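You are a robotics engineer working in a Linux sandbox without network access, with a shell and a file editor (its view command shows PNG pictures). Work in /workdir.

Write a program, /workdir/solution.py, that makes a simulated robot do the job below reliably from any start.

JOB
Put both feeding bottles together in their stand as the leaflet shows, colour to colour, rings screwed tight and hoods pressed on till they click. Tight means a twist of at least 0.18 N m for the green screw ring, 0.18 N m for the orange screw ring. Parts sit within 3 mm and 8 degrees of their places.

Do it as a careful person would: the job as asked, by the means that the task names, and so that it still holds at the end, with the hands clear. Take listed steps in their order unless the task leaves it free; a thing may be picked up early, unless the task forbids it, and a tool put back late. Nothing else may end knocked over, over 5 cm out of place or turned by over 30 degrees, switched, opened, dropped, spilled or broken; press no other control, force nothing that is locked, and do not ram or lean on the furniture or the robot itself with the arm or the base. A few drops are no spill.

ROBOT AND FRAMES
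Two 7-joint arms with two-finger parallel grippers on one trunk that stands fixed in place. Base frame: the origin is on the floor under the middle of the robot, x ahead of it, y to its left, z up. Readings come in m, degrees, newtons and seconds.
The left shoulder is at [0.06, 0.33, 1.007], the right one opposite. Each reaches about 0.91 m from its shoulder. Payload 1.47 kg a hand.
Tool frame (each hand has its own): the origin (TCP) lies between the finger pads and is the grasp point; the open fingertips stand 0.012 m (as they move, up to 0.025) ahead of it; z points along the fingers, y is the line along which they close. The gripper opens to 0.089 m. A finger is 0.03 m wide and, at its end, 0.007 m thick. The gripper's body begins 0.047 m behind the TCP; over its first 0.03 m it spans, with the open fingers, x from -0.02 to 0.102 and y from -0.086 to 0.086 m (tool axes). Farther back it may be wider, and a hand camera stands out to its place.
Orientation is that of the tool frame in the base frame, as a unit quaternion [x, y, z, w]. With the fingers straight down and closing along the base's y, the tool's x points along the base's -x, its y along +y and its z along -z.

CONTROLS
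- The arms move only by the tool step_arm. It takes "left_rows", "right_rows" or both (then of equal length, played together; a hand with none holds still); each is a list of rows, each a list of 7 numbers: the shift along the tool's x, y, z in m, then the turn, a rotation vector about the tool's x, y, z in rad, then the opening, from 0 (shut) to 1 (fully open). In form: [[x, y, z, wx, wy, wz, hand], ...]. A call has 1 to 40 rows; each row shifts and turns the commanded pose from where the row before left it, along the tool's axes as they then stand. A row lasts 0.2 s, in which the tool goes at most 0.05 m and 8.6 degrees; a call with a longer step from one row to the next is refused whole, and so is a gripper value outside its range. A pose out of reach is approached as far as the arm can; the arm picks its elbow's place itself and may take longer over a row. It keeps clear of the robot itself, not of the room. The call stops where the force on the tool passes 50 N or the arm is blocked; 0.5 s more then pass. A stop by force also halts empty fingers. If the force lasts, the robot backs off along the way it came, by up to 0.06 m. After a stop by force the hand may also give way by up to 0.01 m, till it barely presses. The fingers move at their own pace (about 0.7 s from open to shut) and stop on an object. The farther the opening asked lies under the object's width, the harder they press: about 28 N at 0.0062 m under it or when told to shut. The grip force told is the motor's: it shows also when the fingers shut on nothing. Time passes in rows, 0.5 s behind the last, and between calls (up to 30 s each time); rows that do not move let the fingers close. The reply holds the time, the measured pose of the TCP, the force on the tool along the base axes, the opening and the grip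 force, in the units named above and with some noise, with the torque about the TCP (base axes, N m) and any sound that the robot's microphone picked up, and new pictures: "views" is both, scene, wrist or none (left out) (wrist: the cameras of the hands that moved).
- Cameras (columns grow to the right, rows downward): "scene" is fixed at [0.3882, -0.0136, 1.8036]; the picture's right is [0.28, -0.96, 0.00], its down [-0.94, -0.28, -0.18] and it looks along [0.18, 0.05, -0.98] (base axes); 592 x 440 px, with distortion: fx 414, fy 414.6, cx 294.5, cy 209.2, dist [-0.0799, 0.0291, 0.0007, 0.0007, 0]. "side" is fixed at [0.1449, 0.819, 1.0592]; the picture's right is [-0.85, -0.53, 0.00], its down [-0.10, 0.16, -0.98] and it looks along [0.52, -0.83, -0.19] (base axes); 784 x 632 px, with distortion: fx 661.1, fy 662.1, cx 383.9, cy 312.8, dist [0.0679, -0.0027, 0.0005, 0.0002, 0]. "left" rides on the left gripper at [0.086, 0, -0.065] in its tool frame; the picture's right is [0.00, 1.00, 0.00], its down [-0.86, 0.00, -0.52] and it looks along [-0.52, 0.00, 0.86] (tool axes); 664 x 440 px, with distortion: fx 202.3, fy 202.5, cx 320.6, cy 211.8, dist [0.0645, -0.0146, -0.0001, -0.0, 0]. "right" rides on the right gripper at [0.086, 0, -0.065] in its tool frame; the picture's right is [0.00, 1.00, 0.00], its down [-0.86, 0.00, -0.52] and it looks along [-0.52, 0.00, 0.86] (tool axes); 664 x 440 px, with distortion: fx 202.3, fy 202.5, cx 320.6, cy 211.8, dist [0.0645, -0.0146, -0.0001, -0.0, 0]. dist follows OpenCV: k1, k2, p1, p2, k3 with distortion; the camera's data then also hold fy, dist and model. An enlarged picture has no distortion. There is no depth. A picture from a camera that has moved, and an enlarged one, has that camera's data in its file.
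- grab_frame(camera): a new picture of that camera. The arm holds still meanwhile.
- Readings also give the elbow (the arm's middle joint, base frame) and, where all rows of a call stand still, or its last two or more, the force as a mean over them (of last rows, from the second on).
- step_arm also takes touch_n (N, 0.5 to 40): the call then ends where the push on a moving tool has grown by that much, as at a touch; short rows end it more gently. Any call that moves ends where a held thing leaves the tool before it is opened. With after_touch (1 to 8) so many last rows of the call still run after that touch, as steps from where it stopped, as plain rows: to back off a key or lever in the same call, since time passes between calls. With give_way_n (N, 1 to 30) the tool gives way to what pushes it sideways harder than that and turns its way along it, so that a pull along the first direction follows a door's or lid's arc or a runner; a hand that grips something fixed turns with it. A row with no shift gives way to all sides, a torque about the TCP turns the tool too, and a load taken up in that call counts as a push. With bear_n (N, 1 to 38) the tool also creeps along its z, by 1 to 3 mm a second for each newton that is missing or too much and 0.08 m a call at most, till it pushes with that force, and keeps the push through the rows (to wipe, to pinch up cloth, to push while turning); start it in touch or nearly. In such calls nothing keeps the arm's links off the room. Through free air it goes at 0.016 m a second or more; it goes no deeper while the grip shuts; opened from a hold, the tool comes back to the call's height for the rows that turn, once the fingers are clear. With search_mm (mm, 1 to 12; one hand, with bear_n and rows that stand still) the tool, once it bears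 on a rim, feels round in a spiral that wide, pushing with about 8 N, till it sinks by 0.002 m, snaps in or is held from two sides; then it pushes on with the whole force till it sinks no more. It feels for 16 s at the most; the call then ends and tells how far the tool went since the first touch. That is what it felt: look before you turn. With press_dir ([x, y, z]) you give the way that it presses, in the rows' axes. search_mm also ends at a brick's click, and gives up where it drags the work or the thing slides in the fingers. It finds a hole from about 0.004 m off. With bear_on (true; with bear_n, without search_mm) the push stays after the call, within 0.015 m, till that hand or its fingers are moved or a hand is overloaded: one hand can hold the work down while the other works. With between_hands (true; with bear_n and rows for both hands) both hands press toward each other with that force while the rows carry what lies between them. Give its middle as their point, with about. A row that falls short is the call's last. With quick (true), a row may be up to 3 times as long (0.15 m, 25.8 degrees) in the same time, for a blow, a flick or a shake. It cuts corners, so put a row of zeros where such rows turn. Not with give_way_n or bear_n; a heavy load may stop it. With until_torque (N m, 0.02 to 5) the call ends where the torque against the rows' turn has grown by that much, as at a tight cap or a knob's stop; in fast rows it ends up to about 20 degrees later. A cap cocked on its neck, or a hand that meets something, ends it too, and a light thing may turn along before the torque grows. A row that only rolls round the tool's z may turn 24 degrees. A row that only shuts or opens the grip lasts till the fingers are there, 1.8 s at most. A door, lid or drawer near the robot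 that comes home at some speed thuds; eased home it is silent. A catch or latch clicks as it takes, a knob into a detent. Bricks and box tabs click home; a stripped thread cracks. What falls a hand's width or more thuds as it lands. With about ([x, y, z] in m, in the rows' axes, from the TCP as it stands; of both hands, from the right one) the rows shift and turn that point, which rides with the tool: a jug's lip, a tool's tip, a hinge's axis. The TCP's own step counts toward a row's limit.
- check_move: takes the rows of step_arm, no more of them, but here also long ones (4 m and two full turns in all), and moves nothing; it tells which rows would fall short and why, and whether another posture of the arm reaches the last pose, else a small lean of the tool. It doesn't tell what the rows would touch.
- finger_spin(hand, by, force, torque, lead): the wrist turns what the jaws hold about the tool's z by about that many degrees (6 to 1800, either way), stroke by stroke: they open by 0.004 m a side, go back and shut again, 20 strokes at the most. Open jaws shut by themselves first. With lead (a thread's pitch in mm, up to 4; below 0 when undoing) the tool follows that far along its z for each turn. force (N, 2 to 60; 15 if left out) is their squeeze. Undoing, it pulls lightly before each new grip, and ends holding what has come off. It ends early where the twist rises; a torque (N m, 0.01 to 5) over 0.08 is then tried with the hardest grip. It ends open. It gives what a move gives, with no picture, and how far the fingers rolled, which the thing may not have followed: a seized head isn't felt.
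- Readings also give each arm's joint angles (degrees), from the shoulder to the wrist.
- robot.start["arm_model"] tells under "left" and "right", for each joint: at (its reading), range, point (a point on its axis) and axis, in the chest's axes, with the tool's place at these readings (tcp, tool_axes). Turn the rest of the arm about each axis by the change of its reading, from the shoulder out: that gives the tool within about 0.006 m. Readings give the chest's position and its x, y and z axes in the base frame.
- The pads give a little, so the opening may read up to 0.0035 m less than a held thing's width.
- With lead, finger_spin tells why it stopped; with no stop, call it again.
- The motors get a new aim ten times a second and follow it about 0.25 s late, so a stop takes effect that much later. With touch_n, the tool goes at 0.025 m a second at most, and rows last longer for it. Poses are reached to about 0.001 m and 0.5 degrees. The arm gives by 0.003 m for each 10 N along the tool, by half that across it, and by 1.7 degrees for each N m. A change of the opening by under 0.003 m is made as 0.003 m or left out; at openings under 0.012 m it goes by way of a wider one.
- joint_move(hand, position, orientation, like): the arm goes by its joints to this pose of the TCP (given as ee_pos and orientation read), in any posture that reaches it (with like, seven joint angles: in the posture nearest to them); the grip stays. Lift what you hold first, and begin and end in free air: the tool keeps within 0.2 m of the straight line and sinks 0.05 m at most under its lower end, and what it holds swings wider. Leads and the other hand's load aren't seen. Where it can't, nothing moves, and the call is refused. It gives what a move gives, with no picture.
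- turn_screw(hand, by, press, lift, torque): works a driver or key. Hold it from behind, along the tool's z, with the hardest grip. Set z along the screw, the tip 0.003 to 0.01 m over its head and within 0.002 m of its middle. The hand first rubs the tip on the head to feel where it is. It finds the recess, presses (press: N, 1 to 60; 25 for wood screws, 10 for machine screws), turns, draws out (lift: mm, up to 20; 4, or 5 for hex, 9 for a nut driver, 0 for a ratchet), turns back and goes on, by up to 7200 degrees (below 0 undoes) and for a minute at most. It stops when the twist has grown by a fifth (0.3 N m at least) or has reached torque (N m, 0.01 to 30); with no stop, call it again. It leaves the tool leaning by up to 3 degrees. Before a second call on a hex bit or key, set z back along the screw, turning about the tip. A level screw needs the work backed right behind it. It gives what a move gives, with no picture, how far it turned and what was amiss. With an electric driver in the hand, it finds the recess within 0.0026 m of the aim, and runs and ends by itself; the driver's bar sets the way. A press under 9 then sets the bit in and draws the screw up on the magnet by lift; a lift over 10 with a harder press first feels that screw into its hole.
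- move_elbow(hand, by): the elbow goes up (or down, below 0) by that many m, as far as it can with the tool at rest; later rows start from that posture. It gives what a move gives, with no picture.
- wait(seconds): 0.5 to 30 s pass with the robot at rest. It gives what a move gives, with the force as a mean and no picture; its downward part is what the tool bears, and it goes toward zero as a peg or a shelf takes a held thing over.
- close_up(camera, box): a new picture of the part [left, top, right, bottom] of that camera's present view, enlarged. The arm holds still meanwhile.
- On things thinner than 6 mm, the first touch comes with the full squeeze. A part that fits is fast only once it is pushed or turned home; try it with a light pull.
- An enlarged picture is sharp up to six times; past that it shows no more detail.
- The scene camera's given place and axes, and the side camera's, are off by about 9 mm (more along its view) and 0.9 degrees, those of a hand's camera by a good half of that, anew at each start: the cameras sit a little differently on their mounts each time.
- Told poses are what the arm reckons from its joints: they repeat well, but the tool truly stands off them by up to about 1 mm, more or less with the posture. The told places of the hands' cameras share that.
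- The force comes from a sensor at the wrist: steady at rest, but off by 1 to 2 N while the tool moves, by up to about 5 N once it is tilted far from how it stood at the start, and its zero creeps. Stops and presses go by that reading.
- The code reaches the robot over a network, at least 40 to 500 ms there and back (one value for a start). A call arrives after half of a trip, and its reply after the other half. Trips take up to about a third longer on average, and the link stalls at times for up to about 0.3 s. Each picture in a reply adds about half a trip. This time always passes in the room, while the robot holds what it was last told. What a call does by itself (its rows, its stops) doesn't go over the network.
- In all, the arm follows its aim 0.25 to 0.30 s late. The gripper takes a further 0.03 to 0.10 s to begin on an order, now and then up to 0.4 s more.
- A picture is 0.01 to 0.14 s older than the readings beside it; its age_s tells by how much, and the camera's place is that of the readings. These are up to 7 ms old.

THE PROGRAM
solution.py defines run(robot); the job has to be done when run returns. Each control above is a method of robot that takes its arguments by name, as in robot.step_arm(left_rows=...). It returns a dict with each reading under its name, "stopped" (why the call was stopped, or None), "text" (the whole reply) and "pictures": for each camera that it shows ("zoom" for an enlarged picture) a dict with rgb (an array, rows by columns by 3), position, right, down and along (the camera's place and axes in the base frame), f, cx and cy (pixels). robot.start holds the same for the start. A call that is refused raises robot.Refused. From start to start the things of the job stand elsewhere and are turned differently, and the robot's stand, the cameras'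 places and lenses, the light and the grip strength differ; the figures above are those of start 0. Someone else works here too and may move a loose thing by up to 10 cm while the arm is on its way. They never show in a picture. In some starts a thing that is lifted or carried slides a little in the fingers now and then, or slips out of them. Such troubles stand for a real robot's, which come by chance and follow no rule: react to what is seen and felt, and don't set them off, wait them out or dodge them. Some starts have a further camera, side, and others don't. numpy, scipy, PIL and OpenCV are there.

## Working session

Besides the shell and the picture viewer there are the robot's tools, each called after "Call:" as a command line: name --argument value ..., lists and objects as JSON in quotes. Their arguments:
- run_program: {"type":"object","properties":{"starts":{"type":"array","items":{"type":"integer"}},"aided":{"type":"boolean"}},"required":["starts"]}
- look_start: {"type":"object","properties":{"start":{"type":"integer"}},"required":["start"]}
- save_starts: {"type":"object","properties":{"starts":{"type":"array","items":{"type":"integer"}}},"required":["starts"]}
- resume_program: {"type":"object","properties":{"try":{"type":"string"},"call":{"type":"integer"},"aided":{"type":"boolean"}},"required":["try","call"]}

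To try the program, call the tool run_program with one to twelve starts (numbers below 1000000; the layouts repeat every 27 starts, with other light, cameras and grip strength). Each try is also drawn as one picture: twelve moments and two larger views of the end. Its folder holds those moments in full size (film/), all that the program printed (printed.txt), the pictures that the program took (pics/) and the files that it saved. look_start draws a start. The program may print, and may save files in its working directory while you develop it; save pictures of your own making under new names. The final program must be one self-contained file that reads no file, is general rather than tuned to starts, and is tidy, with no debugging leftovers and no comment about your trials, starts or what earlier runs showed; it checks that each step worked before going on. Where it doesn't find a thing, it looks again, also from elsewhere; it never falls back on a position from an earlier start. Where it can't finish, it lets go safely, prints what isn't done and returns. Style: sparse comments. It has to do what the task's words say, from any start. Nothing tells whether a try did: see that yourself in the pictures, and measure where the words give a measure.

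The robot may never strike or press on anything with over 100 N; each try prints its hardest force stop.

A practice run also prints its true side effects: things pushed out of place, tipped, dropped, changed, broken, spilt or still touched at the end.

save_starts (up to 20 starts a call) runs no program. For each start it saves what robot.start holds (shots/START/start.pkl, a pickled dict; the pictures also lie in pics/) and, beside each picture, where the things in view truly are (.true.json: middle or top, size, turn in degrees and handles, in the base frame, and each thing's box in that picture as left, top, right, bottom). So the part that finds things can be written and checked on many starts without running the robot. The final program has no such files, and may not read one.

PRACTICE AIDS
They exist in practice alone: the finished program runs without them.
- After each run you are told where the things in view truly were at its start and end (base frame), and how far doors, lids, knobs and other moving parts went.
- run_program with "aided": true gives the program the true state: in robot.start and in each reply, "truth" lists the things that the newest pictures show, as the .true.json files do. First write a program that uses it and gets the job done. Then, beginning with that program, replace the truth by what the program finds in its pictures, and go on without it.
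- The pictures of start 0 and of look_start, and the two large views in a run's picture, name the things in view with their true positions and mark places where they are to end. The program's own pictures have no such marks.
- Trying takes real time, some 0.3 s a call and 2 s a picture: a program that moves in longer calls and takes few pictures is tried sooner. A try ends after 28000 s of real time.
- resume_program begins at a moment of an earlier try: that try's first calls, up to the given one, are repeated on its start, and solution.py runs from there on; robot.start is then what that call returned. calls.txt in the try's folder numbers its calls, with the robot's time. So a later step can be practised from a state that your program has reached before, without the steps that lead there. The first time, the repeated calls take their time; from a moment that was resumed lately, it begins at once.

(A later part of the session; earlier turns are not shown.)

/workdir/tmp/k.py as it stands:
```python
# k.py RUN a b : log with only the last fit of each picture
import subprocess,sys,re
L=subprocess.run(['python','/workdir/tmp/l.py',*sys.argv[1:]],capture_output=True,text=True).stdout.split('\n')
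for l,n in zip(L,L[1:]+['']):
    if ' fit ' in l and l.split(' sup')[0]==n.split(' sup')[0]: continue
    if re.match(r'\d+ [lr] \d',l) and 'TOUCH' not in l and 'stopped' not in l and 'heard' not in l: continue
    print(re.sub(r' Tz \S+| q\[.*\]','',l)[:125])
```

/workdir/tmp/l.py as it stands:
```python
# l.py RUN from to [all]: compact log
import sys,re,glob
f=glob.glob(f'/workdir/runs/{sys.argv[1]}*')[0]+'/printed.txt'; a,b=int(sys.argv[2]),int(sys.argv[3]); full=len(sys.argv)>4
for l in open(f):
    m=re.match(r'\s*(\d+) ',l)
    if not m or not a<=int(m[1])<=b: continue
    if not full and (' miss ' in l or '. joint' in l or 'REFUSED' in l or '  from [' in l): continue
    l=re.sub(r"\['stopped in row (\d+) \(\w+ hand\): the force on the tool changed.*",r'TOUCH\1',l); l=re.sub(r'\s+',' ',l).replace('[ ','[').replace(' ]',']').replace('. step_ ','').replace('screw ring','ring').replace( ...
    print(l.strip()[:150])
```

Call:
run_program --starts '[134,136,142,143,144,145,146,147,148,149,150,151]'

```text
start 134: the program ran to its end; ended at 1230 s after 682 calls; force stops 0; side effects: none; picture: runs/031_start134/film.png
truly, at the start (base frame, m): bottle stand middle [0.524, 0.109, 0.757], turned -87.0 degrees; green feeding bottle middle [0.429, -0.24, 0.799], turned -4.0 degrees; vent tube middle [0.672, -0.02, 0.754], turned 3.0 degrees; teat middle [0.413, 0.136, 0.761], turned 42.0 degrees; orange feeding bottle middle [0.674, -0.184, 0.799], turned -70.0 degrees; vent tube middle [0.577, -0.171, 0.754], turned 23.0 degrees; teat middle [0.495, -0.149, 0.761], turned -82.0 degrees; green screw ring middle [0.393, -0.146, 0.75], turned -61.0 degrees; green hood middle [0.491, -0.321, 0.765], turned 13.0 degrees; orange screw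 ring middle [0.634, -0.337, 0.75], turned 135.0 degrees; orange hood middle [0.589, -0.039, 0.765], turned -170.0 degrees; drip rack middle [0.65, 0.18, 0.774], turned -90.0 degrees; cone sieve middle [0.465, -0.52, 0.774], turned -90.0 degrees
truly, at the end (base frame, m): bottle stand middle [0.526, 0.108, 0.757], turned -86.0 degrees; green feeding bottle middle [0.524, 0.154, 0.809], turned 24.0 degrees; vent tube middle [0.524, 0.153, 0.845], turned -79.0 degrees; teat middle [0.53, 0.061, 0.892], turned 24.0 degrees; orange feeding bottle middle [0.529, 0.062, 0.809], turned -41.0 degrees; vent tube middle [0.53, 0.061, 0.845], turned -21.0 degrees; teat middle [0.524, 0.153, 0.892], turned -53.0 degrees; green screw ring middle [0.524, 0.154, 0.866], turned 171.0 degrees; green hood middle [0.524, 0.154, 0.895], turned 44.0 degrees; orange screw ring middle [0.529, 0.062, 0.866], turned 8.0 degrees; orange hood middle [0.529, 0.062, 0.895], turned -168.0 degrees; cone sieve middle [0.465, -0.52, 0.774], turned -90.0 degrees; pulp cup middle [0.465, -0.63, 0.769], turned -90.0 degrees; press bowl middle [0.629, -0.5, 0.773], turned -12.0 degrees
                                                                                                                                                                                                                                                                                                                                                                                                                                                                                                                                                                                                                                                                                                                                                                                                                                                                                                                                                                                                                                                                                                                                                                                                                                                                        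                                                                                                                                                                                                                                                                                                                                                                                                                                                                                                                                                                                                                                                                                                                                                                                                                                                                                                                                                                                                                                                                                                                                                              
END calls 682 real 2171 cpu 175 ['153:the blue vent tube is not where it was', '548:stopped in row 4 (right hand): the held thing left the tool; the comma']

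start 136: the program ran to its end; ended at 1002 s after 646 calls; force stops 0; side effects: none; picture: runs/031_start136/film.png
truly, at the start (base frame, m): bottle stand middle [0.658, 0.137, 0.757], turned -94.0 degrees; green feeding bottle middle [0.675, -0.03, 0.799], turned 12.0 degrees; vent tube middle [0.763, 0.422, 0.753], turned 25.0 degrees; teat middle [0.539, 0.188, 0.761], turned 129.0 degrees; orange feeding bottle middle [0.687, -0.119, 0.799], turned -119.0 degrees; vent tube middle [0.664, 0.428, 0.754], turned -50.0 degrees; teat middle [0.468, 0.243, 0.761], turned -157.0 degrees; green screw ring middle [0.518, 0.103, 0.75], turned 109.0 degrees; green hood middle [0.561, -0.097, 0.765], turned -115.0 degrees; orange screw ring middle [0.499, 0.009, 0.75], turned 110.0 degrees; orange hood middle [0.506, 0.363, 0.765], turned -41.0 degrees; drip rack middle [0.715, 0.362, 0.774], turned -99.0 degrees
truly, at the end (base frame, m): bottle stand middle [0.659, 0.137, 0.757], turned -95.0 degrees; green feeding bottle middle [0.663, 0.183, 0.809], turned 26.0 degrees; vent tube middle [0.656, 0.092, 0.845], turned 60.0 degrees; teat middle [0.656, 0.092, 0.892], turned 162.0 degrees; orange feeding bottle middle [0.655, 0.092, 0.809], turned -103.0 degrees; vent tube middle [0.663, 0.183, 0.845], turned 110.0 degrees; teat middle [0.663, 0.183, 0.892], turned -157.0 degrees; green screw ring middle [0.663, 0.183, 0.866], turned -23.0 degrees; green hood middle [0.663, 0.183, 0.895], turned -85.0 degrees; orange screw ring middle [0.655, 0.092, 0.866], turned -77.0 degrees; orange hood middle [0.655, 0.092, 0.895], turned -56.0 degrees; cone sieve middle [0.515, -0.37, 0.774], turned -90.0 degrees; pulp cup middle [0.515, -0.48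, 0.769], turned -90.0 degrees; berry press crank middle [0.524, -0.602, 0.762], turned -84.0 degrees; juice cup middle [0.515, -0.72, 0.769], turned -90.0 degrees
                                                                                                                                                                                                                                                                                                                                                                                                                                                                                                                                                                                                                                                                                                                                                                                                                                                                                                                                                                                                                                                                                                                                                                                                                                                                                                                                                                                                                                                                                                                                                                                                                                                                                                                                                                                                                                                                                                                                                                                                                                                                                                                                                                                                                                                                                                                            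                                                                                                                             
END calls 646 real 1832 cpu 132 ['275:the fingers did not close on the green screw ring', '281:the green screw ring is not where it was']

start 142: the program ran to its end; ended at 1035 s after 623 calls; force stops 0; side effects: none; picture: runs/031_start142/film.png
truly, at the start (base frame, m): bottle stand middle [0.678, -0.023, 0.757], turned -146.0 degrees; green feeding bottle middle [0.605, -0.161, 0.799], turned -20.0 degrees; vent tube middle [0.651, 0.21, 0.754], turned -51.0 degrees; teat middle [0.743, 0.181, 0.761], turned -117.0 degrees; orange feeding bottle middle [0.71, -0.258, 0.799], turned -121.0 degrees; vent tube middle [0.788, 0.325, 0.755], turned 130.0 degrees; teat middle [0.519, 0.084, 0.761], turned -116.0 degrees; green screw ring middle [0.622, 0.112, 0.75], turned -9.0 degrees; green hood middle [0.592, -0.266, 0.765], turned -145.0 degrees; orange screw ring middle [0.516, -0.016, 0.75], turned -71.0 degrees; orange hood middle [0.538, 0.203, 0.765], turned 62.0 degrees; cone sieve middle [0.565, -0.42, 0.774], turned -90.0 degrees; pulp cup middle [0.565, -0.53, 0.769], turned -90.0 degrees; press bowl middle [0.729, -0.4, 0.773], turned -12.0 degrees; drip rack middle [0.74, 0.296, 0.774], turned -84.0 degrees
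truly, at the end (base frame, m): bottle stand middle [0.679, -0.023, 0.757], turned -147.0 degrees; green feeding bottle middle [0.717, 0.002, 0.809], turned -5.0 degrees; vent tube middle [0.718, 0.002, 0.845], turned 68.0 degrees; teat middle [0.641, -0.048, 0.892], turned 168.0 degrees; orange feeding bottle middle [0.641, -0.049, 0.809], turned -92.0 degrees; vent tube middle [0.641, -0.048, 0.845], turned 91.0 degrees; teat middle [0.718, 0.002, 0.892], turned -119.0 degrees; green screw ring middle [0.717, 0.002, 0.866], turned 166.0 degrees; green hood middle [0.717, 0.002, 0.895], turned -115.0 degrees; orange screw ring middle [0.641, -0.049, 0.866], turned 117.0 degrees; orange hood middle [0.641, -0.049, 0.895], turned 47.0 degrees; cone sieve middle [0.565, -0.42, 0.774], turned -90.0 degrees; pulp cup middle [0.565, -0.53, 0.769], turned -90.0 degrees; berry press crank middle [0.574, -0.652, 0.762], turned -84.0 degrees
                                                                                                                                                                                                                                                                                                                                                                                                                                                                                                                                                                                                                                                                                                                                                                                                                                                                                                                                                                                                                                                                                                                                                                                                                                                                                                                                                                                                                                                                                                          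                                                                                                                                                                                                                                                                                                                                                                                                                                                                                                                                                                                                                                                                                                                                                                                                                                                                                                                                                                                                                                                     
END calls 623 real 2035 cpu 98 None

start 143: the program ran to its end; ended at 1231 s after 674 calls; force stops 0; side effects: none; picture: runs/031_start143/film.png
truly, at the start (base frame, m): bottle stand middle [0.69, 0.019, 0.757], turned 96.0 degrees; green feeding bottle middle [0.58, -0.13, 0.799], turned -167.0 degrees; vent tube middle [0.5, 0.363, 0.754], turned 156.0 degrees; teat middle [0.55, 0.268, 0.761], turned 96.0 degrees; orange feeding bottle middle [0.697, -0.163, 0.799], turned -127.0 degrees; vent tube middle [0.537, 0.18, 0.754], turned -120.0 degrees; teat middle [0.508, -0.047, 0.761], turned 98.0 degrees; green screw ring middle [0.893, 0.285, 0.75], turned 73.0 degrees; green hood middle [0.557, -0.255, 0.765], turned -59.0 degrees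; orange screw ring middle [0.495, -0.148, 0.75], turned -60.0 degrees; orange hood middle [0.607, 0.192, 0.765], turned 98.0 degrees; cone sieve middle [0.515, -0.42, 0.774], turned -90.0 degrees; drip rack middle [0.7, 0.28, 0.774], turned -90.0 degrees; press bowl middle [0.679, -0.4, 0.773], turned -12.0 degrees
truly, at the end (base frame, m): bottle stand middle [0.69, 0.017, 0.757], turned 95.0 degrees; green feeding bottle middle [0.695, -0.029, 0.809], turned -151.0 degrees; vent tube middle [0.694, -0.029, 0.845], turned 22.0 degrees; teat middle [0.687, 0.063, 0.892], turned 64.0 degrees; orange feeding bottle middle [0.686, 0.063, 0.809], turned -100.0 degrees; vent tube middle [0.687, 0.063, 0.845], turned -34.0 degrees; teat middle [0.694, -0.029, 0.892], turned 118.0 degrees; green screw ring middle [0.695, -0.029, 0.866], turned -77.0 degrees; green hood middle [0.695, -0.029, 0.895], turned -44.0 degrees; orange screw ring middle [0.686, 0.063, 0.866], turned 138.0 degrees; orange hood middle [0.686, 0.063, 0.895], turned 83.0 degrees; cone sieve middle [0.515, -0.42, 0.774], turned -90.0 degrees; pulp cup middle [0.515, -0.53, 0.769], turned -90.0 degrees; berry press crank middle [0.524, -0.652, 0.762], turned -84.0 degrees; press bowl middle [0.679, -0.4, 0.773], turned -12.0 degrees
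                                                                                                                                                                                                                                                                                                                                                                                                                                                                                                                                                                                                                                                                                                                                                                                                                                                                                                                                                                                                                                                                                                                                                                                                                                                                                                                                                                                                                                                                                                                                                                                                                                                                                                                                                                                                                                                                                                                                                                                                                                                                                                                                                                                                                                                                                                                                                                                                                                                                                    
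END calls 674 real 2219 cpu 129 ['173:stopped (left hand): the held thing left the tool; the commanded pose ']

start 144: the program ran to its end; ended at 1424 s after 819 calls; force stops 0; side effects: fb orange hood on the floor; picture: runs/031_start144/film.png
truly, at the start (base frame, m): bottle stand middle [0.6, 0.007, 0.757], turned -86.0 degrees; green feeding bottle middle [0.64, -0.168, 0.799], turned -72.0 degrees; vent tube middle [0.431, 0.165, 0.754], turned -65.0 degrees; teat middle [0.427, -0.006, 0.761], turned -98.0 degrees; orange feeding bottle middle [0.696, -0.266, 0.799], turned 57.0 degrees; vent tube middle [0.717, 0.347, 0.753], turned 87.0 degrees; teat middle [0.694, 0.113, 0.761], turned 168.0 degrees; green screw ring middle [0.527, 0.197, 0.75], turned 65.0 degrees; green hood middle [0.472, -0.24, 0.765], turned -26.0 degrees; orange screw ring middle [0.436, -0.095, 0.75], turned 73.0 degrees; orange hood middle [0.468, 0.3, 0.765], turned -80.0 degrees; drip rack middle [0.65, 0.28, 0.774], turned -90.0 degrees; cone sieve middle [0.465, -0.42, 0.774], turned -90.0 degrees
truly, at the end (base frame, m): bottle stand middle [0.601, 0.007, 0.757], turned -86.0 degrees; green feeding bottle middle [0.598, 0.052, 0.809], turned -53.0 degrees; vent tube middle [0.598, 0.052, 0.845], turned -165.0 degrees; teat middle [0.598, 0.052, 0.892], turned -83.0 degrees; orange feeding bottle middle [0.604, -0.039, 0.809], turned 102.0 degrees; vent tube middle [0.603, -0.039, 0.845], turned 71.0 degrees; teat middle [0.604, -0.039, 0.892], turned 82.0 degrees; green screw ring middle [0.598, 0.052, 0.866], turned -124.0 degrees; green hood middle [0.598, 0.052, 0.895], turned -11.0 degrees; orange screw ring middle [0.604, -0.039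, 0.866], turned -102.0 degrees; orange hood middle [-0.15, 0.919, 0.028], turned -98.0 degrees; cone sieve middle [0.465, -0.42, 0.774], turned -90.0 degrees; pulp cup middle [0.465, -0.53, 0.769], turned -90.0 degrees; berry press crank middle [0.474, -0.652, 0.762], turned -84.0 degrees; press bowl middle [0.629, -0.4, 0.773], turned -12.0 degrees; berry press foot middle [0.62, -0.645, 0.854], turned -90.0 degrees
                                                                                                                                                                                                                                                                                                                                                                                                                                                                                                                                                                                                                                                                                                                                                                                                                                                                                                                                                                                                                                                                                                                                                                                                                                                                                                                                                                                                                                                                                                                                                                                                                                                                                                                                                                                                                                                                                                                                                                                                                                                          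                                                            
END calls 819 real 2782 cpu 734 ['538:stopped in row 4 (left hand): the held thing left the tool; the comman', '577:no hood for the orange stack is to be seen', '617:no hood for the orange stack is to be seen', '657:no hood for the orange stack is to be seen', '697:no hood for the orange stack is to be seen', '737:no hood for the orange stack is to be seen', '777:no hood for the orange stack is to be seen', '817:no hood for the orange stack is to be seen']

start 145: the program ran to its end; ended at 989 s after 470 calls; force stops 0; side effects: fb orange vent on the floor; picture: runs/031_start145/film.png
truly, at the start (base frame, m): bottle stand middle [0.684, -0.047, 0.757], turned -92.0 degrees; green feeding bottle middle [0.498, -0.11, 0.799], turned 23.0 degrees; vent tube middle [0.456, 0.12, 0.754], turned 173.0 degrees; teat middle [0.468, 0.017, 0.761], turned -155.0 degrees; orange feeding bottle middle [0.679, -0.198, 0.799], turned -176.0 degrees; vent tube middle [0.768, 0.14, 0.759], turned -99.0 degrees; teat middle [0.456, -0.261, 0.761], turned -43.0 degrees; green screw ring middle [0.58, 0.009, 0.75], turned 65.0 degrees; green hood middle [0.663, -0.31, 0.765], turned 104.0 degrees; orange screw ring middle [0.552, -0.337, 0.75], turned 143.0 degrees; orange hood middle [0.601, 0.127, 0.765], turned 63.0 degrees; drip rack middle [0.702, 0.174, 0.774], turned -90.0 degrees; cone sieve middle [0.515, -0.52, 0.774], turned -90.0 degrees
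truly, at the end (base frame, m): bottle stand middle [0.685, -0.047, 0.757], turned -92.0 degrees; green feeding bottle middle [0.687, -0.001, 0.809], turned 38.0 degrees; vent tube middle [0.686, -0.001, 0.845], turned 131.0 degrees; teat middle [0.468, 0.017, 0.761], turned -155.0 degrees; orange feeding bottle middle [0.682, -0.093, 0.809], turned -161.0 degrees; vent tube middle [1.162, 0.348, 0.014], turned 165.0 degrees; teat middle [0.456, -0.261, 0.761], turned -43.0 degrees; green screw ring middle [0.58, 0.009, 0.75], turned 65.0 degrees; green hood middle [0.663, -0.31, 0.765], turned 104.0 degrees; orange screw ring middle [0.552, -0.337, 0.75], turned 143.0 degrees; orange hood middle [0.601, 0.127, 0.765], turned 63.0 degrees; cone sieve middle [0.515, -0.52, 0.774], turned -90.0 degrees; pulp cup middle [0.515, -0.63, 0.769], turned -90.0 degrees; press bowl middle [0.679, -0.5, 0.773], turned -12.0 degrees
                                                                                                                                                                                                                                                                                                                                                                                                                                                                                                                                                                                                                                                                                                                                                                                                                                                                                                                                                                                                                                                                                                                                                                                                                                                                                                                                                                                                                                                                                                                      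                                                                                                                                                                                                                                                                                                                                                                                                                                                                                                               
END calls 470 real 1485 cpu 299 ['160:stopped in row 5 (left hand): the held thing left the tool; the comman', '215:stopped in row 4 (left hand): the held thing left the tool; the comman', '269:stopped in row 5 (left hand): the held thing left the tool; the comman', '308:no vent tube for the orange stack is to be seen', '348:no vent tube for the orange stack is to be seen', '388:no vent tube for the orange stack is to be seen', '428:no vent tube for the orange stack is to be seen', '468:no vent tube for the orange stack is to be seen']

start 146: the program ran to its end; ended at 936 s after 618 calls; force stops 0; side effects: none; picture: runs/031_start146/film.png
truly, at the start (base frame, m): bottle stand middle [0.677, 0.074, 0.757], turned -105.0 degrees; green feeding bottle middle [0.545, 0.124, 0.799], turned -48.0 degrees; vent tube middle [0.563, 0.009, 0.754], turned -35.0 degrees; teat middle [0.541, -0.188, 0.761], turned -166.0 degrees; orange feeding bottle middle [0.68, -0.114, 0.799], turned 4.0 degrees; vent tube middle [0.749, 0.37, 0.753], turned -20.0 degrees; teat middle [0.458, -0.008, 0.761], turned -11.0 degrees; green screw ring middle [0.545, 0.305, 0.75], turned 4.0 degrees; green hood middle [0.676, -0.234, 0.765], turned -63.0 degrees; orange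 screw ring middle [0.514, -0.107, 0.75], turned -29.0 degrees; orange hood middle [0.451, 0.114, 0.765], turned 112.0 degrees; cone sieve middle [0.515, -0.42, 0.774], turned -90.0 degrees
truly, at the end (base frame, m): bottle stand middle [0.676, 0.073, 0.757], turned -105.0 degrees; green feeding bottle middle [0.689, 0.117, 0.809], turned -36.0 degrees; vent tube middle [0.689, 0.117, 0.845], turned -33.0 degrees; teat middle [0.663, 0.029, 0.892], turned -140.0 degrees; orange feeding bottle middle [0.664, 0.028, 0.809], turned 21.0 degrees; vent tube middle [0.663, 0.029, 0.845], turned 100.0 degrees; teat middle [0.689, 0.117, 0.892], turned 12.0 degrees; green screw ring middle [0.689, 0.117, 0.866], turned 172.0 degrees; green hood middle [0.689, 0.117, 0.895], turned -48.0 degrees; orange screw ring middle [0.664, 0.028, 0.866], turned 174.0 degrees; orange hood middle [0.664, 0.028, 0.895], turned 112.0 degrees; cone sieve middle [0.515, -0.42, 0.774], turned -90.0 degrees; pulp cup middle [0.515, -0.53, 0.769], turned -90.0 degrees; berry press crank middle [0.524, -0.652, 0.762], turned -84.0 degrees; press bowl middle [0.679, -0.4, 0.773], turned -12.0 degrees
                                                                                                                                                                                                                                                                                                                                                                                                                                                                                                                                                                                                                                                                                                                                                                                                                                                                                                                                                                                                                                                                                                                                                                                                                                                   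                                                                                                                                                                                                                                                                                                                                                                                                                                                                                                                                                                                                                                                                                                                                                                                                                                                                                                                                                                                                                                                                                                                                                                                                                                                                                                           
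END calls 618 real 1857 cpu 107 None

start 147: the program ran to its end; ended at 886 s after 578 calls; force stops 0; side effects: none; picture: runs/031_start147/film.png
truly, at the start (base frame, m): bottle stand middle [0.559, -0.008, 0.757], turned 179.0 degrees; green feeding bottle middle [0.57, -0.196, 0.799], turned 34.0 degrees; vent tube middle [0.559, 0.294, 0.754], turned -105.0 degrees; teat middle [0.425, -0.089, 0.761], turned 107.0 degrees; orange feeding bottle middle [0.701, -0.31, 0.799], turned 96.0 degrees; vent tube middle [0.45, 0.245, 0.754], turned -133.0 degrees; teat middle [0.595, -0.106, 0.761], turned -175.0 degrees; green screw ring middle [0.459, 0.149, 0.75], turned 155.0 degrees; green hood middle [0.506, -0.326, 0.765], turned -37.0 degrees; orange screw ring middle [0.412, 0.015, 0.75], turned 73.0 degrees; orange hood middle [0.592, 0.094, 0.765], turned -42.0 degrees; cone sieve middle [0.465, -0.47, 0.774], turned -90.0 degrees; drip rack middle [0.65, 0.23, 0.774], turned -90.0 degrees; press bowl middle [0.629, -0.45, 0.773], turned -12.0 degrees
truly, at the end (base frame, m): bottle stand middle [0.559, -0.006, 0.757], turned 179.0 degrees; green feeding bottle middle [0.605, -0.007, 0.809], turned 49.0 degrees; vent tube middle [0.514, -0.005, 0.845], turned -112.0 degrees; teat middle [0.605, -0.006, 0.892], turned 122.0 degrees; orange feeding bottle middle [0.513, -0.005, 0.809], turned 125.0 degrees; vent tube middle [0.605, -0.006, 0.845], turned 178.0 degrees; teat middle [0.513, -0.005, 0.892], turned -174.0 degrees; green screw ring middle [0.605, -0.007, 0.866], turned -36.0 degrees; green hood middle [0.605, -0.007, 0.895], turned -7.0 degrees; orange screw ring middle [0.513, -0.005, 0.866], turned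 -118.0 degrees; orange hood middle [0.513, -0.005, 0.895], turned -28.0 degrees; cone sieve middle [0.465, -0.47, 0.774], turned -90.0 degrees; pulp cup middle [0.465, -0.58, 0.769], turned -90.0 degrees; press bowl middle [0.629, -0.45, 0.773], turned -12.0 degrees; berry press crank middle [0.474, -0.702, 0.762], turned -84.0 degrees
                                                                                                                                                                                                                                                                                                                                                                                                                                                                                                                                                                                                                                                                                                                                                                                                                                                                                                                                                                                                                                                                                                                                                                                                                                                                                                                                                                                                                                                                                                                                                                                                                                                                                                                                                                                                                                                                                                                                                                                                                                                                                                                                             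                                                                                                                                                                                                                                                                                                                                                                                                                 
END calls 578 real 1785 cpu 119 None

start 148: the program ran to its end; ended at 1030 s after 598 calls; force stops 0; side effects: fb green vent on the floor; picture: runs/031_start148/film.png
truly, at the start (base frame, m): bottle stand middle [0.642, -0.047, 0.757], turned 144.0 degrees; green feeding bottle middle [0.71, -0.205, 0.799], turned 169.0 degrees; vent tube middle [0.78, 0.268, 0.754], turned -93.0 degrees; teat middle [0.487, -0.011, 0.761], turned -66.0 degrees; orange feeding bottle middle [0.591, -0.347, 0.799], turned 10.0 degrees; vent tube middle [0.671, 0.26, 0.754], turned -47.0 degrees; teat middle [0.478, -0.091, 0.761], turned -93.0 degrees; green screw ring middle [0.535, 0.225, 0.75], turned -40.0 degrees; green hood middle [0.72, -0.367, 0.765], turned 78.0 degrees; orange screw ring middle [0.549, -0.201, 0.75], turned 1.0 degrees; orange hood middle [0.474, 0.09, 0.765], turned -61.0 degrees; cone sieve middle [0.515, -0.52, 0.774], turned -90.0 degrees; press bowl middle [0.679, -0.5, 0.773], turned -12.0 degrees; pulp cup middle [0.515, -0.63, 0.769], turned -90.0 degrees; leaflet middle [0.894, -0.055, 0.873], turned -90.0 degrees
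truly, at the end (base frame, m): bottle stand middle [0.641, -0.047, 0.757], turned 145.0 degrees; green feeding bottle middle [0.603, -0.02, 0.809], turned -175.0 degrees; vent tube middle [0.172, -0.232, 0.014], turned -144.0 degrees; teat middle [0.487, -0.011, 0.761], turned -66.0 degrees; orange feeding bottle middle [0.679, -0.073, 0.809], turned 24.0 degrees; vent tube middle [0.679, -0.073, 0.845], turned -166.0 degrees; teat middle [0.478, -0.091, 0.761], turned -93.0 degrees; green screw ring middle [0.535, 0.225, 0.75], turned -40.0 degrees; green hood middle [0.72, -0.367, 0.765], turned 78.0 degrees; orange screw ring middle [0.549, -0.201, 0.75], turned 1.0 degrees; orange hood middle [0.474, 0.09, 0.765], turned -61.0 degrees; cone sieve middle [0.515, -0.52, 0.774], turned -90.0 degrees; pulp cup middle [0.515, -0.63, 0.769], turned -90.0 degrees; press bowl middle [0.679, -0.5, 0.773], turned -12.0 degrees
                                                                                                                                                                                                                                                                                                                                                                                                                                                                                                                                                                                                                                                                                                                                                                                                                                                                                                                                                                                                                                                                                                                                                                                                                                                                                                                                                                                                                                                                                                                     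                                                                                                                                                                                                                                                                                                                                                                           
END calls 598 real 1637 cpu 369 ['127:the blue vent tube is not where it was', '188:stopped (left hand): the held thing left the tool; the commanded pose ', '246:stopped in row 17 (right hand): the held thing left the tool; the comm', '316:no vent tube for the orange stack is to be seen', '356:no vent tube for the orange stack is to be seen', '396:no vent tube for the orange stack is to be seen', '436:no vent tube for the orange stack is to be seen', '476:no vent tube for the orange stack is to be seen', '516:no vent tube for the orange stack is to be seen', '556:no vent tube for the orange stack is to be seen', '596:no vent tube for the orange stack is to be seen']

start 149: the program did not end by itself; ended at 82 s after 59 calls; force stops 0; side effects: none; picture: runs/031_start149/film.png
truly, at the start (base frame, m): bottle stand middle [0.68, 0.03, 0.757], turned -117.0 degrees; green feeding bottle middle [0.543, 0.042, 0.799], turned 146.0 degrees; vent tube middle [0.551, 0.228, 0.754], turned 155.0 degrees; teat middle [0.713, -0.172, 0.761], turned 12.0 degrees; orange feeding bottle middle [0.547, -0.199, 0.799], turned 10.0 degrees; vent tube middle [0.684, 0.326, 0.754], turned 94.0 degrees; teat middle [0.737, -0.252, 0.761], turned 56.0 degrees; green screw ring middle [0.449, 0.035, 0.75], turned 148.0 degrees; green hood middle [0.525, -0.318, 0.765], turned -129.0 degrees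; orange screw ring middle [0.536, -0.043, 0.75], turned 164.0 degrees; orange hood middle [0.502, 0.124, 0.765], turned -91.0 degrees; drip rack middle [0.633, 0.246, 0.774], turned -97.0 degrees; cone sieve middle [0.515, -0.47, 0.774], turned -90.0 degrees
truly, at the end (base frame, m): bottle stand middle [0.68, 0.03, 0.757], turned -117.0 degrees; green feeding bottle middle [0.543, 0.042, 0.799], turned 146.0 degrees; vent tube middle [0.551, 0.228, 0.754], turned 155.0 degrees; teat middle [0.713, -0.172, 0.761], turned 12.0 degrees; orange feeding bottle middle [0.547, -0.199, 0.799], turned 10.0 degrees; vent tube middle [0.684, 0.326, 0.754], turned 94.0 degrees; teat middle [0.737, -0.252, 0.761], turned 56.0 degrees; green screw ring middle [0.449, 0.035, 0.75], turned 148.0 degrees; green hood middle [0.525, -0.318, 0.765], turned -129.0 degrees; orange screw ring middle [0.536, -0.043, 0.75], turned 164.0 degrees; orange hood middle [0.502, 0.124, 0.765], turned -91.0 degrees; cone sieve middle [0.515, -0.47, 0.774], turned -90.0 degrees; pulp cup middle [0.515, -0.58, 0.769], turned -90.0 degrees; press bowl middle [0.679, -0.45, 0.773], turned -12.0 degrees
  0 > survey
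  1  . joint r  [ 391.8 -347.8 1093.6] F [-0.1  0.   0.1] Tz 0.00 op 88.8 0.0 dq 1 
  2  . joint r  [ 359.8 -449.7 1079.9] F [ 0.   0.  -0.2] Tz 0.00 op 88.8 0.1 dq 1 
  4  . joint l  [ 679.9  140.2 1080. ] F [ 1.5 -2.  -0.6] Tz 0.21 op 88.8 0.0 dq 2 
  6  . step_ l 2 [ 679.8  140.1 1080.1] F [ 1.6 -1.8 -0.7] Tz 0.19 op 26.9 0.1  
  8  . step_ l 2 [ 679.8  140.  1080.1] F [ 1.6 -1.7 -0.8] Tz 0.18 op 88.8 0.1  
 10  . joint l  [ 459.5  109.8 1059.9] F [ 0.6 -0.9 -0.2] Tz 0.03 op 88.8 0.1 dq 3 
 13  . joint l  [ 459.9  109.9 1059.8] F [ 0.6 -0.8 -0.2] Tz 0.03 op 88.8 0.0 dq 3 
 16  . joint l  [ 630.   110.6 1070.2] F [ 0.3 -0.5  0.1] Tz 0.01 op 88.8 0.1 dq 0 
 19  . joint l  [ 679.9  110.2 1080. ] F [ 0.9 -1.2 -0.3] Tz 0.06 op 88.8 0.1 dq 1 
 22  . joint l  [ 679.5  370.4 1079.6] F [ 1.  -1.1 -0.4] Tz 0.08 op 88.8 0.1 dq 1 
 25  . joint l  [ 630.3  370.  1070.3] F [ 0.7 -0.4 -0.1] Tz 0.01 op 88.8 0.0 dq 1 
 28  . joint l  [ 460.   370.3 1060.5] F [ 0.8 -0.6  0.4] Tz 0.02 op 88.8 0.0 dq 2 
 31  . joint l  [ 359.8  450.5 1079.9] F [ 0.3 -0.2 -0.1] Tz 0.00 op 88.8 0.0 dq 1 
 33  . joint r  [ 680.2 -139.5 1079.2] F [-0.2  1.3 -0.6] Tz -0.13 op 88.8 0.0 dq 7 
 35  . step_ r 2 [ 680.3 -139.6 1080.3] F [-0.3  1.3 -0.3] Tz -0.13 op 26.9 0.1  
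 37  . step_ r 2 [ 680.2 -139.5 1080.3] F [-0.3  1.2 -0.4] Tz -0.12 op 88.8 0.1  
 39  . joint r  [ 459.6 -109.9 1060.2] F [-0.1  0.6  0.2] Tz -0.01 op 88.8 0.0 dq 1 
 42  . joint r  [ 459.9 -110.  1060. ] F [-0.2  0.4  0. ] Tz -0.01 op 88.8 0.0 dq 0 
 45  . joint r  [ 630.2 -110.7 1069.9] F [-0.2  0.5  0.2] Tz -0.02 op 88.8 0.0 dq 2 
 48  . joint r  [ 679.9 -109.9 1080. ] F [-0.3  0.7  0.2] Tz -0.03 op 88.8 0.0 dq 3 
 51  . joint r  [ 680.  -369.6 1079.9] F [-0.3  1.   0.1] Tz -0.05 op 88.8 0.1 dq 0 
 54  . joint r  [ 630.5 -370.1 1069.5] F [-0.2  0.4  0.5] Tz -0.01 op 88.8 0.0 dq 0 
 57  . joint r  [ 460.7 -370.1 1060.1] F [-0.2  0.7  0.1] Tz -0.02 op 88.8 0.0 dq 1

start 150: the program did not end by itself; ended at 359 s after 217 calls; force stops 0; side effects: none; picture: runs/031_start150/film.png
truly, at the start (base frame, m): bottle stand middle [0.59, 0.014, 0.757], turned -55.0 degrees; green feeding bottle middle [0.528, -0.235, 0.799], turned 151.0 degrees; vent tube middle [0.637, 0.212, 0.755], turned 61.0 degrees; teat middle [0.456, -0.121, 0.761], turned -138.0 degrees; orange feeding bottle middle [0.646, -0.249, 0.799], turned -1.0 degrees; vent tube middle [0.55, -0.141, 0.754], turned 71.0 degrees; teat middle [0.468, 0.228, 0.761], turned -108.0 degrees; green screw ring middle [0.455, 0.154, 0.75], turned -170.0 degrees; green hood middle [0.366, -0.104, 0.765], turned 133.0 degrees; orange screw ring middle [0.376, -0.366, 0.75], turned 86.0 degrees; orange hood middle [0.432, 0.024, 0.765], turned 89.0 degrees; drip rack middle [0.598, 0.218, 0.774], turned -89.0 degrees; cone sieve middle [0.415, -0.47, 0.774], turned -90.0 degrees; leaflet middle [0.797, -0.012, 0.873], turned -89.0 degrees; press bowl middle [0.579, -0.45, 0.773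], turned -12.0 degrees
truly, at the end (base frame, m): bottle stand middle [0.59, 0.014, 0.757], turned -55.0 degrees; green feeding bottle middle [0.564, 0.052, 0.809], turned 165.0 degrees; vent tube middle [0.617, -0.024, 0.845], turned 136.0 degrees; teat middle [0.456, -0.121, 0.761], turned -138.0 degrees; orange feeding bottle middle [0.617, -0.024, 0.809], turned -17.0 degrees; vent tube middle [0.564, 0.052, 0.845], turned -60.0 degrees; teat middle [0.507, 0.303, 0.761], turned -97.0 degrees; green screw ring middle [0.455, 0.154, 0.75], turned -170.0 degrees; green hood middle [0.366, -0.104, 0.765], turned 133.0 degrees; orange screw ring middle [0.376, -0.366, 0.75], turned 86.0 degrees; orange hood middle [0.432, 0.024, 0.765], turned 89.0 degrees; cone sieve middle [0.415, -0.47, 0.774], turned -90.0 degrees; press bowl middle [0.579, -0.45, 0.773], turned -12.0 degrees; pulp cup middle [0.415, -0.58, 0.769], turned -90.0 degrees
 mv [ 0.2  0.1 -0.1] 0.2 
166   fit blue vent tube sup 0.89 n 61 mv [ 0.3  0.2 -0.2] 0.3 
167   . step_ l 2 [607.7 -33.2 888.1] F [-0.5 -0.4  0.4] Tz 0.09 op 32.4 0.0  
168   . step_ l 3 [607.2 -32.7 932.4] F [-0.6  0.2  0.1] Tz 0.00 op 32.4 0.0  
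168     miss [-0.2  0.2 -0.7] 0.09
169   . step_ l 3 [607.4 -32.3 968.5] F [-0.4 -0.5 -0.2] Tz 0.10 op 32.4 0.1  
169     miss [0.  0.6 0.4] 0.09
169   > inspect left blue vent tube orange stack
170    fit blue vent tube sup 0.96 n 99 mv [0.5 0.2 1. ] 0.2 
170 > add teat green stack
170  > pick left tilt 0 cost 0 w31 q[14, -4, 0, 133, 0, 51, -1] tan teat
171   . step_ l 2 [607.4 -32.3 968.2] F [-0.6 -0.4  0. ] Tz 0.07 op 41.2 0.1  
172   . joint l  [558.3 168.1 918.6] F [-0.4 -0.3 -0.1] Tz 0.01 op 41.2 0.0 dq 0 
173   . joint l  [468.2 227.5 939.5] F [ 0.6 -0.3  0.1] Tz -0.02 op 41.2 0.0 dq 0 
174   . joint l  [468.7 227.5 899.4] F [ 0.2 -0.3  0.1] Tz -0.01 op 41.2 0.0 dq 0 
176   fit tan teat sup 0.92 n 86 mv [-0.4  0.2  0. ] 0.0 
177   . step_ l 17 [468.1 227.7 817.6] F [-0.1 -0.2 -0.2] Tz -0.01 op 41.2 0.0  
177     miss [-0.1 -0.1 -0.2] 0.26
178   fit tan teat sup 0.00 n 81 mv [0.5 0.4 0. ] 0.0 
178   fit tan teat sup 0.00 n 79 mv [0.2 0.3 0. ] 0.0 
178   !! TROUBLE the tan teat is not where it was
178 > recover
179  . step_ l 15 [467.4 227.7 964.5] F [ 0.1 -0.3 -0.3] Tz -0.01 op 41.2 0.2  
179    miss [-0.2  0.   0.6] 0.14
179 > survey
180  . joint l  [ 419.7   73.4 1062.3] F [ 0.1 -0.3 -0.1] Tz 0.00 op 41.2 0.1 dq 1 
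183  . joint l  [ 640.1  145.9 1069.5] F [ 0.5 -0.5 -0.6] Tz 0.00 op 41.2 0.2 dq 0 
186  . joint l  [ 688.4   82.1 1080.1] F [ 0.2 -0.4  0.1] Tz 0.02 op 41.2 0.0 dq 1 
189  . joint l  [ 689.3  410.3 1082.9] F [ 0.4 -0.2  0.1] Tz 0.02 op 41.2 0.0 dq 1 
192  . joint l  [ 607.   367.1 1070.4] F [ 0.2 -0.5  0. ] Tz 0.00 op 41.2 0.0 dq 0 
195  . joint l  [ 447.9  343.8 1080.1] F [ 0.3 -0.3  0.2] Tz 0.00 op 41.2 0.0 dq 2 
198  . joint l  [ 359.9  450.5 1080.9] F [ 0.  -0.2  0.1] Tz -0.01 op 41.2 0.0 dq 1 
200  . joint r  [ 464.4 -102.8 1060.2] F [ 0.2 -0.5  0.4] Tz 0.00 op 66.0 0.2 dq 1 
203  . joint r  [ 634.6 -109.1 1070.6] F [ 0.4 -0.3  0.1] Tz 0.00 op 66.0 0.1 dq 2 
206  . joint r  [ 663.9  -73.2 1100.5] F [ 0.4 -0.7  0.5] Tz 0.03 op 66.0 0.0 dq 2 
209  . joint r  [ 676.4 -385.3 1100.2] F [ 0.3 -0.5 -0.2] Tz 0.03 op 66.0 0.0 dq 0 
212  . joint r  [ 641.2 -387.6 1089.5] F [ 0.2 -0.8 -0.1] Tz 0.01 op 66.0 0.1 dq 0 
215  . joint r  [ 467.2 -359.3 1079.6] F [ 0.4 -0.7  0.1] Tz 0.00 op 66.0 0.0 dq 1

start 151: the program ran to its end; ended at 1026 s after 668 calls; force stops 0; side effects: none; picture: runs/031_start151/film.png
truly, at the start (base frame, m): bottle stand middle [0.732, -0.179, 0.757], turned -106.0 degrees; green feeding bottle middle [0.611, -0.059, 0.799], turned 98.0 degrees; vent tube middle [0.807, -0.026, 0.755], turned 56.0 degrees; teat middle [0.567, -0.178, 0.761], turned 90.0 degrees; orange feeding bottle middle [0.545, -0.26, 0.799], turned 59.0 degrees; vent tube middle [0.819, -0.244, 0.754], turned -122.0 degrees; teat middle [0.574, -0.408, 0.761], turned -46.0 degrees; green screw ring middle [0.567, 0.037, 0.75], turned 135.0 degrees; green hood middle [0.753, -0.426, 0.765], turned -52.0 degrees; orange screw ring middle [0.685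, -0.331, 0.75], turned -143.0 degrees; orange hood middle [0.606, 0.122, 0.765], turned -86.0 degrees; cone sieve middle [0.615, -0.57, 0.774], turned -90.0 degrees; drip rack middle [0.724, 0.034, 0.774], turned -63.0 degrees; pulp cup middle [0.615, -0.68, 0.769], turned -90.0 degrees
truly, at the end (base frame, m): bottle stand middle [0.732, -0.179, 0.757], turned -106.0 degrees; green feeding bottle middle [0.745, -0.134, 0.809], turned 83.0 degrees; vent tube middle [0.721, -0.223, 0.845], turned -111.0 degrees; teat middle [0.746, -0.134, 0.892], turned 92.0 degrees; orange feeding bottle middle [0.72, -0.223, 0.809], turned 60.0 degrees; vent tube middle [0.745, -0.134, 0.845], turned -160.0 degrees; teat middle [0.721, -0.223, 0.892], turned -18.0 degrees; green screw ring middle [0.745, -0.134, 0.866], turned -53.0 degrees; green hood middle [0.745, -0.134, 0.895], turned -7.0 degrees; orange screw ring middle [0.72, -0.223, 0.866], turned 57.0 degrees; orange hood middle [0.72, -0.223, 0.895], turned -116.0 degrees; cone sieve middle [0.615, -0.57, 0.774], turned -90.0 degrees
                                                                                                                                                                                                                                                                                                                                                                                                                                                                                                                                                                                                                                                                                                                                                                                                                                                                                                                                                                                                                                                                                                                                                                                                                                                                                                                                           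                                                                                                                                                                                                                                                                                                                                                                                                                                                                                                                                                                                                                                                                                                                                                                                                                                                                                                                                                                                                                                                                                                                                                                         
END calls 668 real 1911 cpu 130 ['190:the blue vent tube is not where it was']
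```

```bash
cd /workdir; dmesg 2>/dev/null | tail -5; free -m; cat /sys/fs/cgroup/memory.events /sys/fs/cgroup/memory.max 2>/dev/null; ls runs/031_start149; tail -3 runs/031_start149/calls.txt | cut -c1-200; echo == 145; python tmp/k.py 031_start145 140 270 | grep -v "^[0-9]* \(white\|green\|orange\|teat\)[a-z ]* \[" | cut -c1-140
```

```text
               total        used        free      shared  buff/cache   available
Mem:            3984         331        3463          13         420        3653
Swap:              0           0           0
calls.txt
film
film.png
pics
printed.txt
solution.py
57 79.9 s joint_move
58 81.3 s wait
59 81.6 s close_up
== 145
140 fit vent sup 0.97 n 63 mv [0.1 0. -0.] 0.2
143 > inspect right vent green stack
144 fit vent sup 0.96 n 130 mv [-0.2 0.2 -0.2] 0.2
144 > add vent tube orange stack
144 > relocate vent orange stack left tilt -75 cost 15 w8
144 > pick left tilt -75 cost 15 w8 vent
152 fit vent sup 0.90 n 129 mv [0.3 0.6 0.7] 1.5
154 fit vent sup 0.85 n 105 mv [0.6 0.4 0.5] 4.4
160 l 5 [795.7 175.1 867.4] F [-0.2 -0.4 -0.1] op 0.0 23.2 ['stopped in row 5 (left hand): the held thing left the tool; the 
160 !! TROUBLE stopped in row 5 (left hand): the held thing left the tool; the commanded pose is now the measured one
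160 > recover
162 > survey
201 vent [806. 156. 754.]
201 > add vent tube orange stack
201 > pick left tilt -60 cost 29 w21 vent
207 fit vent sup 0.82 n 190 mv [1. -0. 1.4] 0.3
209 fit vent sup 0.86 n 158 mv [0. 0. -0.5] 0.1
215 l 4 [758.9 156.9 879.5] F [-0.1 -0.3 -0.4] op 10.0 0.1 ['stopped in row 4 (left hand): the held thing left the tool; the 
215 !! TROUBLE stopped in row 4 (left hand): the held thing left the tool; the commanded pose is now the measured one
215 > recover
216 > survey
254 vent [823. 180. 754.]
254 > add vent tube orange stack
254 > pick left tilt -50 cost 26 w21 vent
261 fit vent sup 0.93 n 189 mv [0.8 0.4 1.1] 0.2
263 fit vent sup 0.93 n 189 mv [0.1 0.1 -0.4] 0.1
269 l 5 [798.3 235.6 878.5] F [0.1 -0.8 -0.1] op 10.0 0.0 ['stopped in row 5 (left hand): the held thing left the tool; the c
269 !! TROUBLE stopped in row 5 (left hand): the held thing left the tool; the commanded pose is now the measured one
269 > recover
270 l 10 [798.8 235.7 969.4] F [0.1 -0.7 -0.3] op 10.0 0.1 ['heard: thud, thud']
270 > survey
```

```bash
cd /workdir && (python tmp/l.py 031_start145 155 161; python tmp/l.py 031_start145 210 215;  python tmp/l.py 031_start145 264 270) | grep -v " miss\| fit" | cut -c1-130; echo == 144; python tmp/l.py 031_start144 526 540 | grep -v " miss" | cut -c1-130; echo == 148;  python tmp/k.py 031_start148 168 280 | grep -v "^[0-9]* \(white\|green\|orange\|teat\)[a-z ]* \[" | cut -c1-140
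```

```text
155 l 1 [784. 170.8 817.2] F [-0.1 -1. 0.4] Tz 0.03 op 18.5 0.1
156 l 16 [780.7 148.3 777.5] F [0. -0.6 0.3] Tz 0.03 op 18.5 0.1
157 l 2 [780.7 148.7 777.1] F [0.1 -0.7 0.1] Tz 0.01 op 8.0 27.7
158 l 2 [780.7 148.7 777.1] F [0. -0.5 0.] Tz 0.01 op 8.0 27.9
159 l 10 [795.7 174.7 812.3] F [0. -0.4 -0.4] Tz 0.01 op 8.0 27.9
160 l 5 [795.7 175.1 867.4] F [-0.2 -0.4 -0.1] Tz 0.04 op 0.0 23.2 ['stopped in row 5 (left hand): the held thing left the tool; t
160 !! TROUBLE stopped in row 5 (left hand): the held thing left the tool; the commanded pose is now the measured one
160 > recover
161 l 2 [795.9 174.9 867.5] F [-0.1 -0.4 -0.1] Tz 0.03 op 10.0 0.0
210 l 1 [759.2 156.4 824.4] F [0.3 -0.5 -0.2] Tz 0.02 op 30.7 0.1
211 l 15 [759.5 156.7 779.4] F [0.3 -0.6 -0.4] Tz 0.03 op 30.7 0.0
212 l 2 [759.5 156.6 779.5] F [0.3 -0.6 -0.3] Tz 0.03 op 20.8 26.7
213 l 2 [759.5 156.7 779.5] F [0.4 -0.7 -0.4] Tz 0.03 op 20.8 26.7
214 l 10 [758.7 156.7 824.7] F [0.2 -0.6 0.1] Tz 0.03 op 20.8 27.3
215 l 4 [758.9 156.9 879.5] F [-0.1 -0.3 -0.4] Tz 0.03 op 10.0 0.1 ['stopped in row 4 (left hand): the held thing left the tool; t
215 !! TROUBLE stopped in row 4 (left hand): the held thing left the tool; the commanded pose is now the measured one
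215 > recover
264 l 1 [789.8 220.3 824.2] F [0. -0.5 0.2] Tz 0.02 op 30.7 0.0
265 l 16 [783.7 209.9 778.5] F [0.2 -0.8 0.] Tz 0.02 op 30.7 0.1
266 l 2 [783.6 210.2 778.1] F [0.1 -0.9 0.3] Tz 0.03 op 20.8 26.9
267 l 2 [783.6 210.2 778.1] F [0.3 -0.7 0.3] Tz 0.01 op 20.8 26.9
268 l 10 [798.8 236.3 813.8] F [0.2 -0.9 0.] Tz 0.03 op 20.8 27.6
269 l 5 [798.3 235.6 878.5] F [0.1 -0.8 -0.1] Tz 0.02 op 10.0 0.0 ['stopped in row 5 (left hand): the held thing left the tool; th
269 !! TROUBLE stopped in row 5 (left hand): the held thing left the tool; the commanded pose is now the measured one
269 > recover
270 l 10 [798.8 235.7 969.4] F [0.1 -0.7 -0.3] Tz 0.02 op 10.0 0.1 ['heard: thud, thud']
270 > survey
== 144
526 l 13 [595.3 54.2 984.8] F [0.2 -0.3 -1.6] Tz 0.00 op 12.9 0.0
526 > add hood orange stack
526 > pick left tilt 0 cost 0 w55 q[4, -7, 0, 137, 0, 50, 4] orange hood
527 l 2 [595.2 54.1 984.4] F [0. -0.1 -1.4] Tz 0.00 op 64.7 0.1
530 fit orange hood sup 1.00 n 101 mv [1.2 0.5 -0.] 0.0
531 l 15 [465.7 299.7 821.9] F [-0.2 -0.2 -1.4] Tz 0.00 op 64.7 0.0
532 fit orange hood sup 1.00 n 99 mv [0.5 0.2 -0.] 0.0
533 l 1 [467.2 300.6 822.3] F [-0.3 -0.2 -1.5] Tz 0.00 op 64.7 0.1
534 l 19 [466.5 300.1 765.7] F [-0.2 -0.1 -1.4] Tz 0.01 op 64.7 0.0
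535 l 2 [466.2 300.2 765.5] F [-0.2 -0.4 -1.3] Tz 0.00 op 55.4 16.8
536 l 2 [466.2 300.2 765.5] F [-0.1 -0.2 -1.4] Tz 0.00 op 55.4 16.4
537 l 10 [466.3 300.3 810.9] F [-0.1 -0.2 -1.5] Tz 0.00 op 55.4 16.9
538 l 4 [466.6 300.1 856.9] F [-0.1 -0.3 -1.5] Tz -0.01 op 48.8 0.0 ['stopped in row 4 (left hand): the held thing left the tool; 
538 !! TROUBLE stopped in row 4 (left hand): the held thing left the tool; the commanded pose is now the measured one
538 > recover
539 l 11 [465.7 299.8 962.7] F [-0.1 -0.3 -1.4] Tz 0.00 op 48.8 0.0 ['heard: thud, thud, thud, thud']
539 > survey
== 148
169 vent [779. 266. 753.]
169 vent [612. 224. 754.]
169 > add vent tube green stack
169 > pick left tilt -20 cost 21 w21 vent
176 fit vent sup 0.95 n 188 mv [0.7 1. 1.7] 0.4
178 fit vent sup 0.88 n 170 mv [-0. 0.1 -0.1] 0.2
185 fit vent sup 0.91 n 152 mv [-0.2 0.6 -1.] 0.7
185 > seat left green stack
188 !! TROUBLE stopped (left hand): the held thing left the tool; the commanded pose is now the measured one
188 > recover
188 > survey
226 vent [612. 224. 754.]
226 > add vent tube green stack
226 > relocate vent green stack right tilt -60 cost 6 w41
226 > pick right tilt -60 cost 6 w41 vent
231 fit vent sup 0.86 n 161 mv [0.9 1.3 0.7] 1.0
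233 fit vent sup 0.89 n 170 mv [0.6 0.1 -0.2] 0.6
240 fit vent sup 0.91 n 149 mv [-0. -0.3 0.2] 0.7
240 > put_down right green stack
244 fit vent sup 0.89 n 152 mv [-0.3 -0.2 -0.6] 1.3
246 r 31 [689.8 -238.6 813.6] F [-0.7 -0.1 0.6] op 32.3 0.0 ['stopped in row 17 (right hand): the held thing left the tool; t
246 !! TROUBLE stopped in row 17 (right hand): the held thing left the tool; the commanded pose is now the measured one
246 > recover
247 > survey
```

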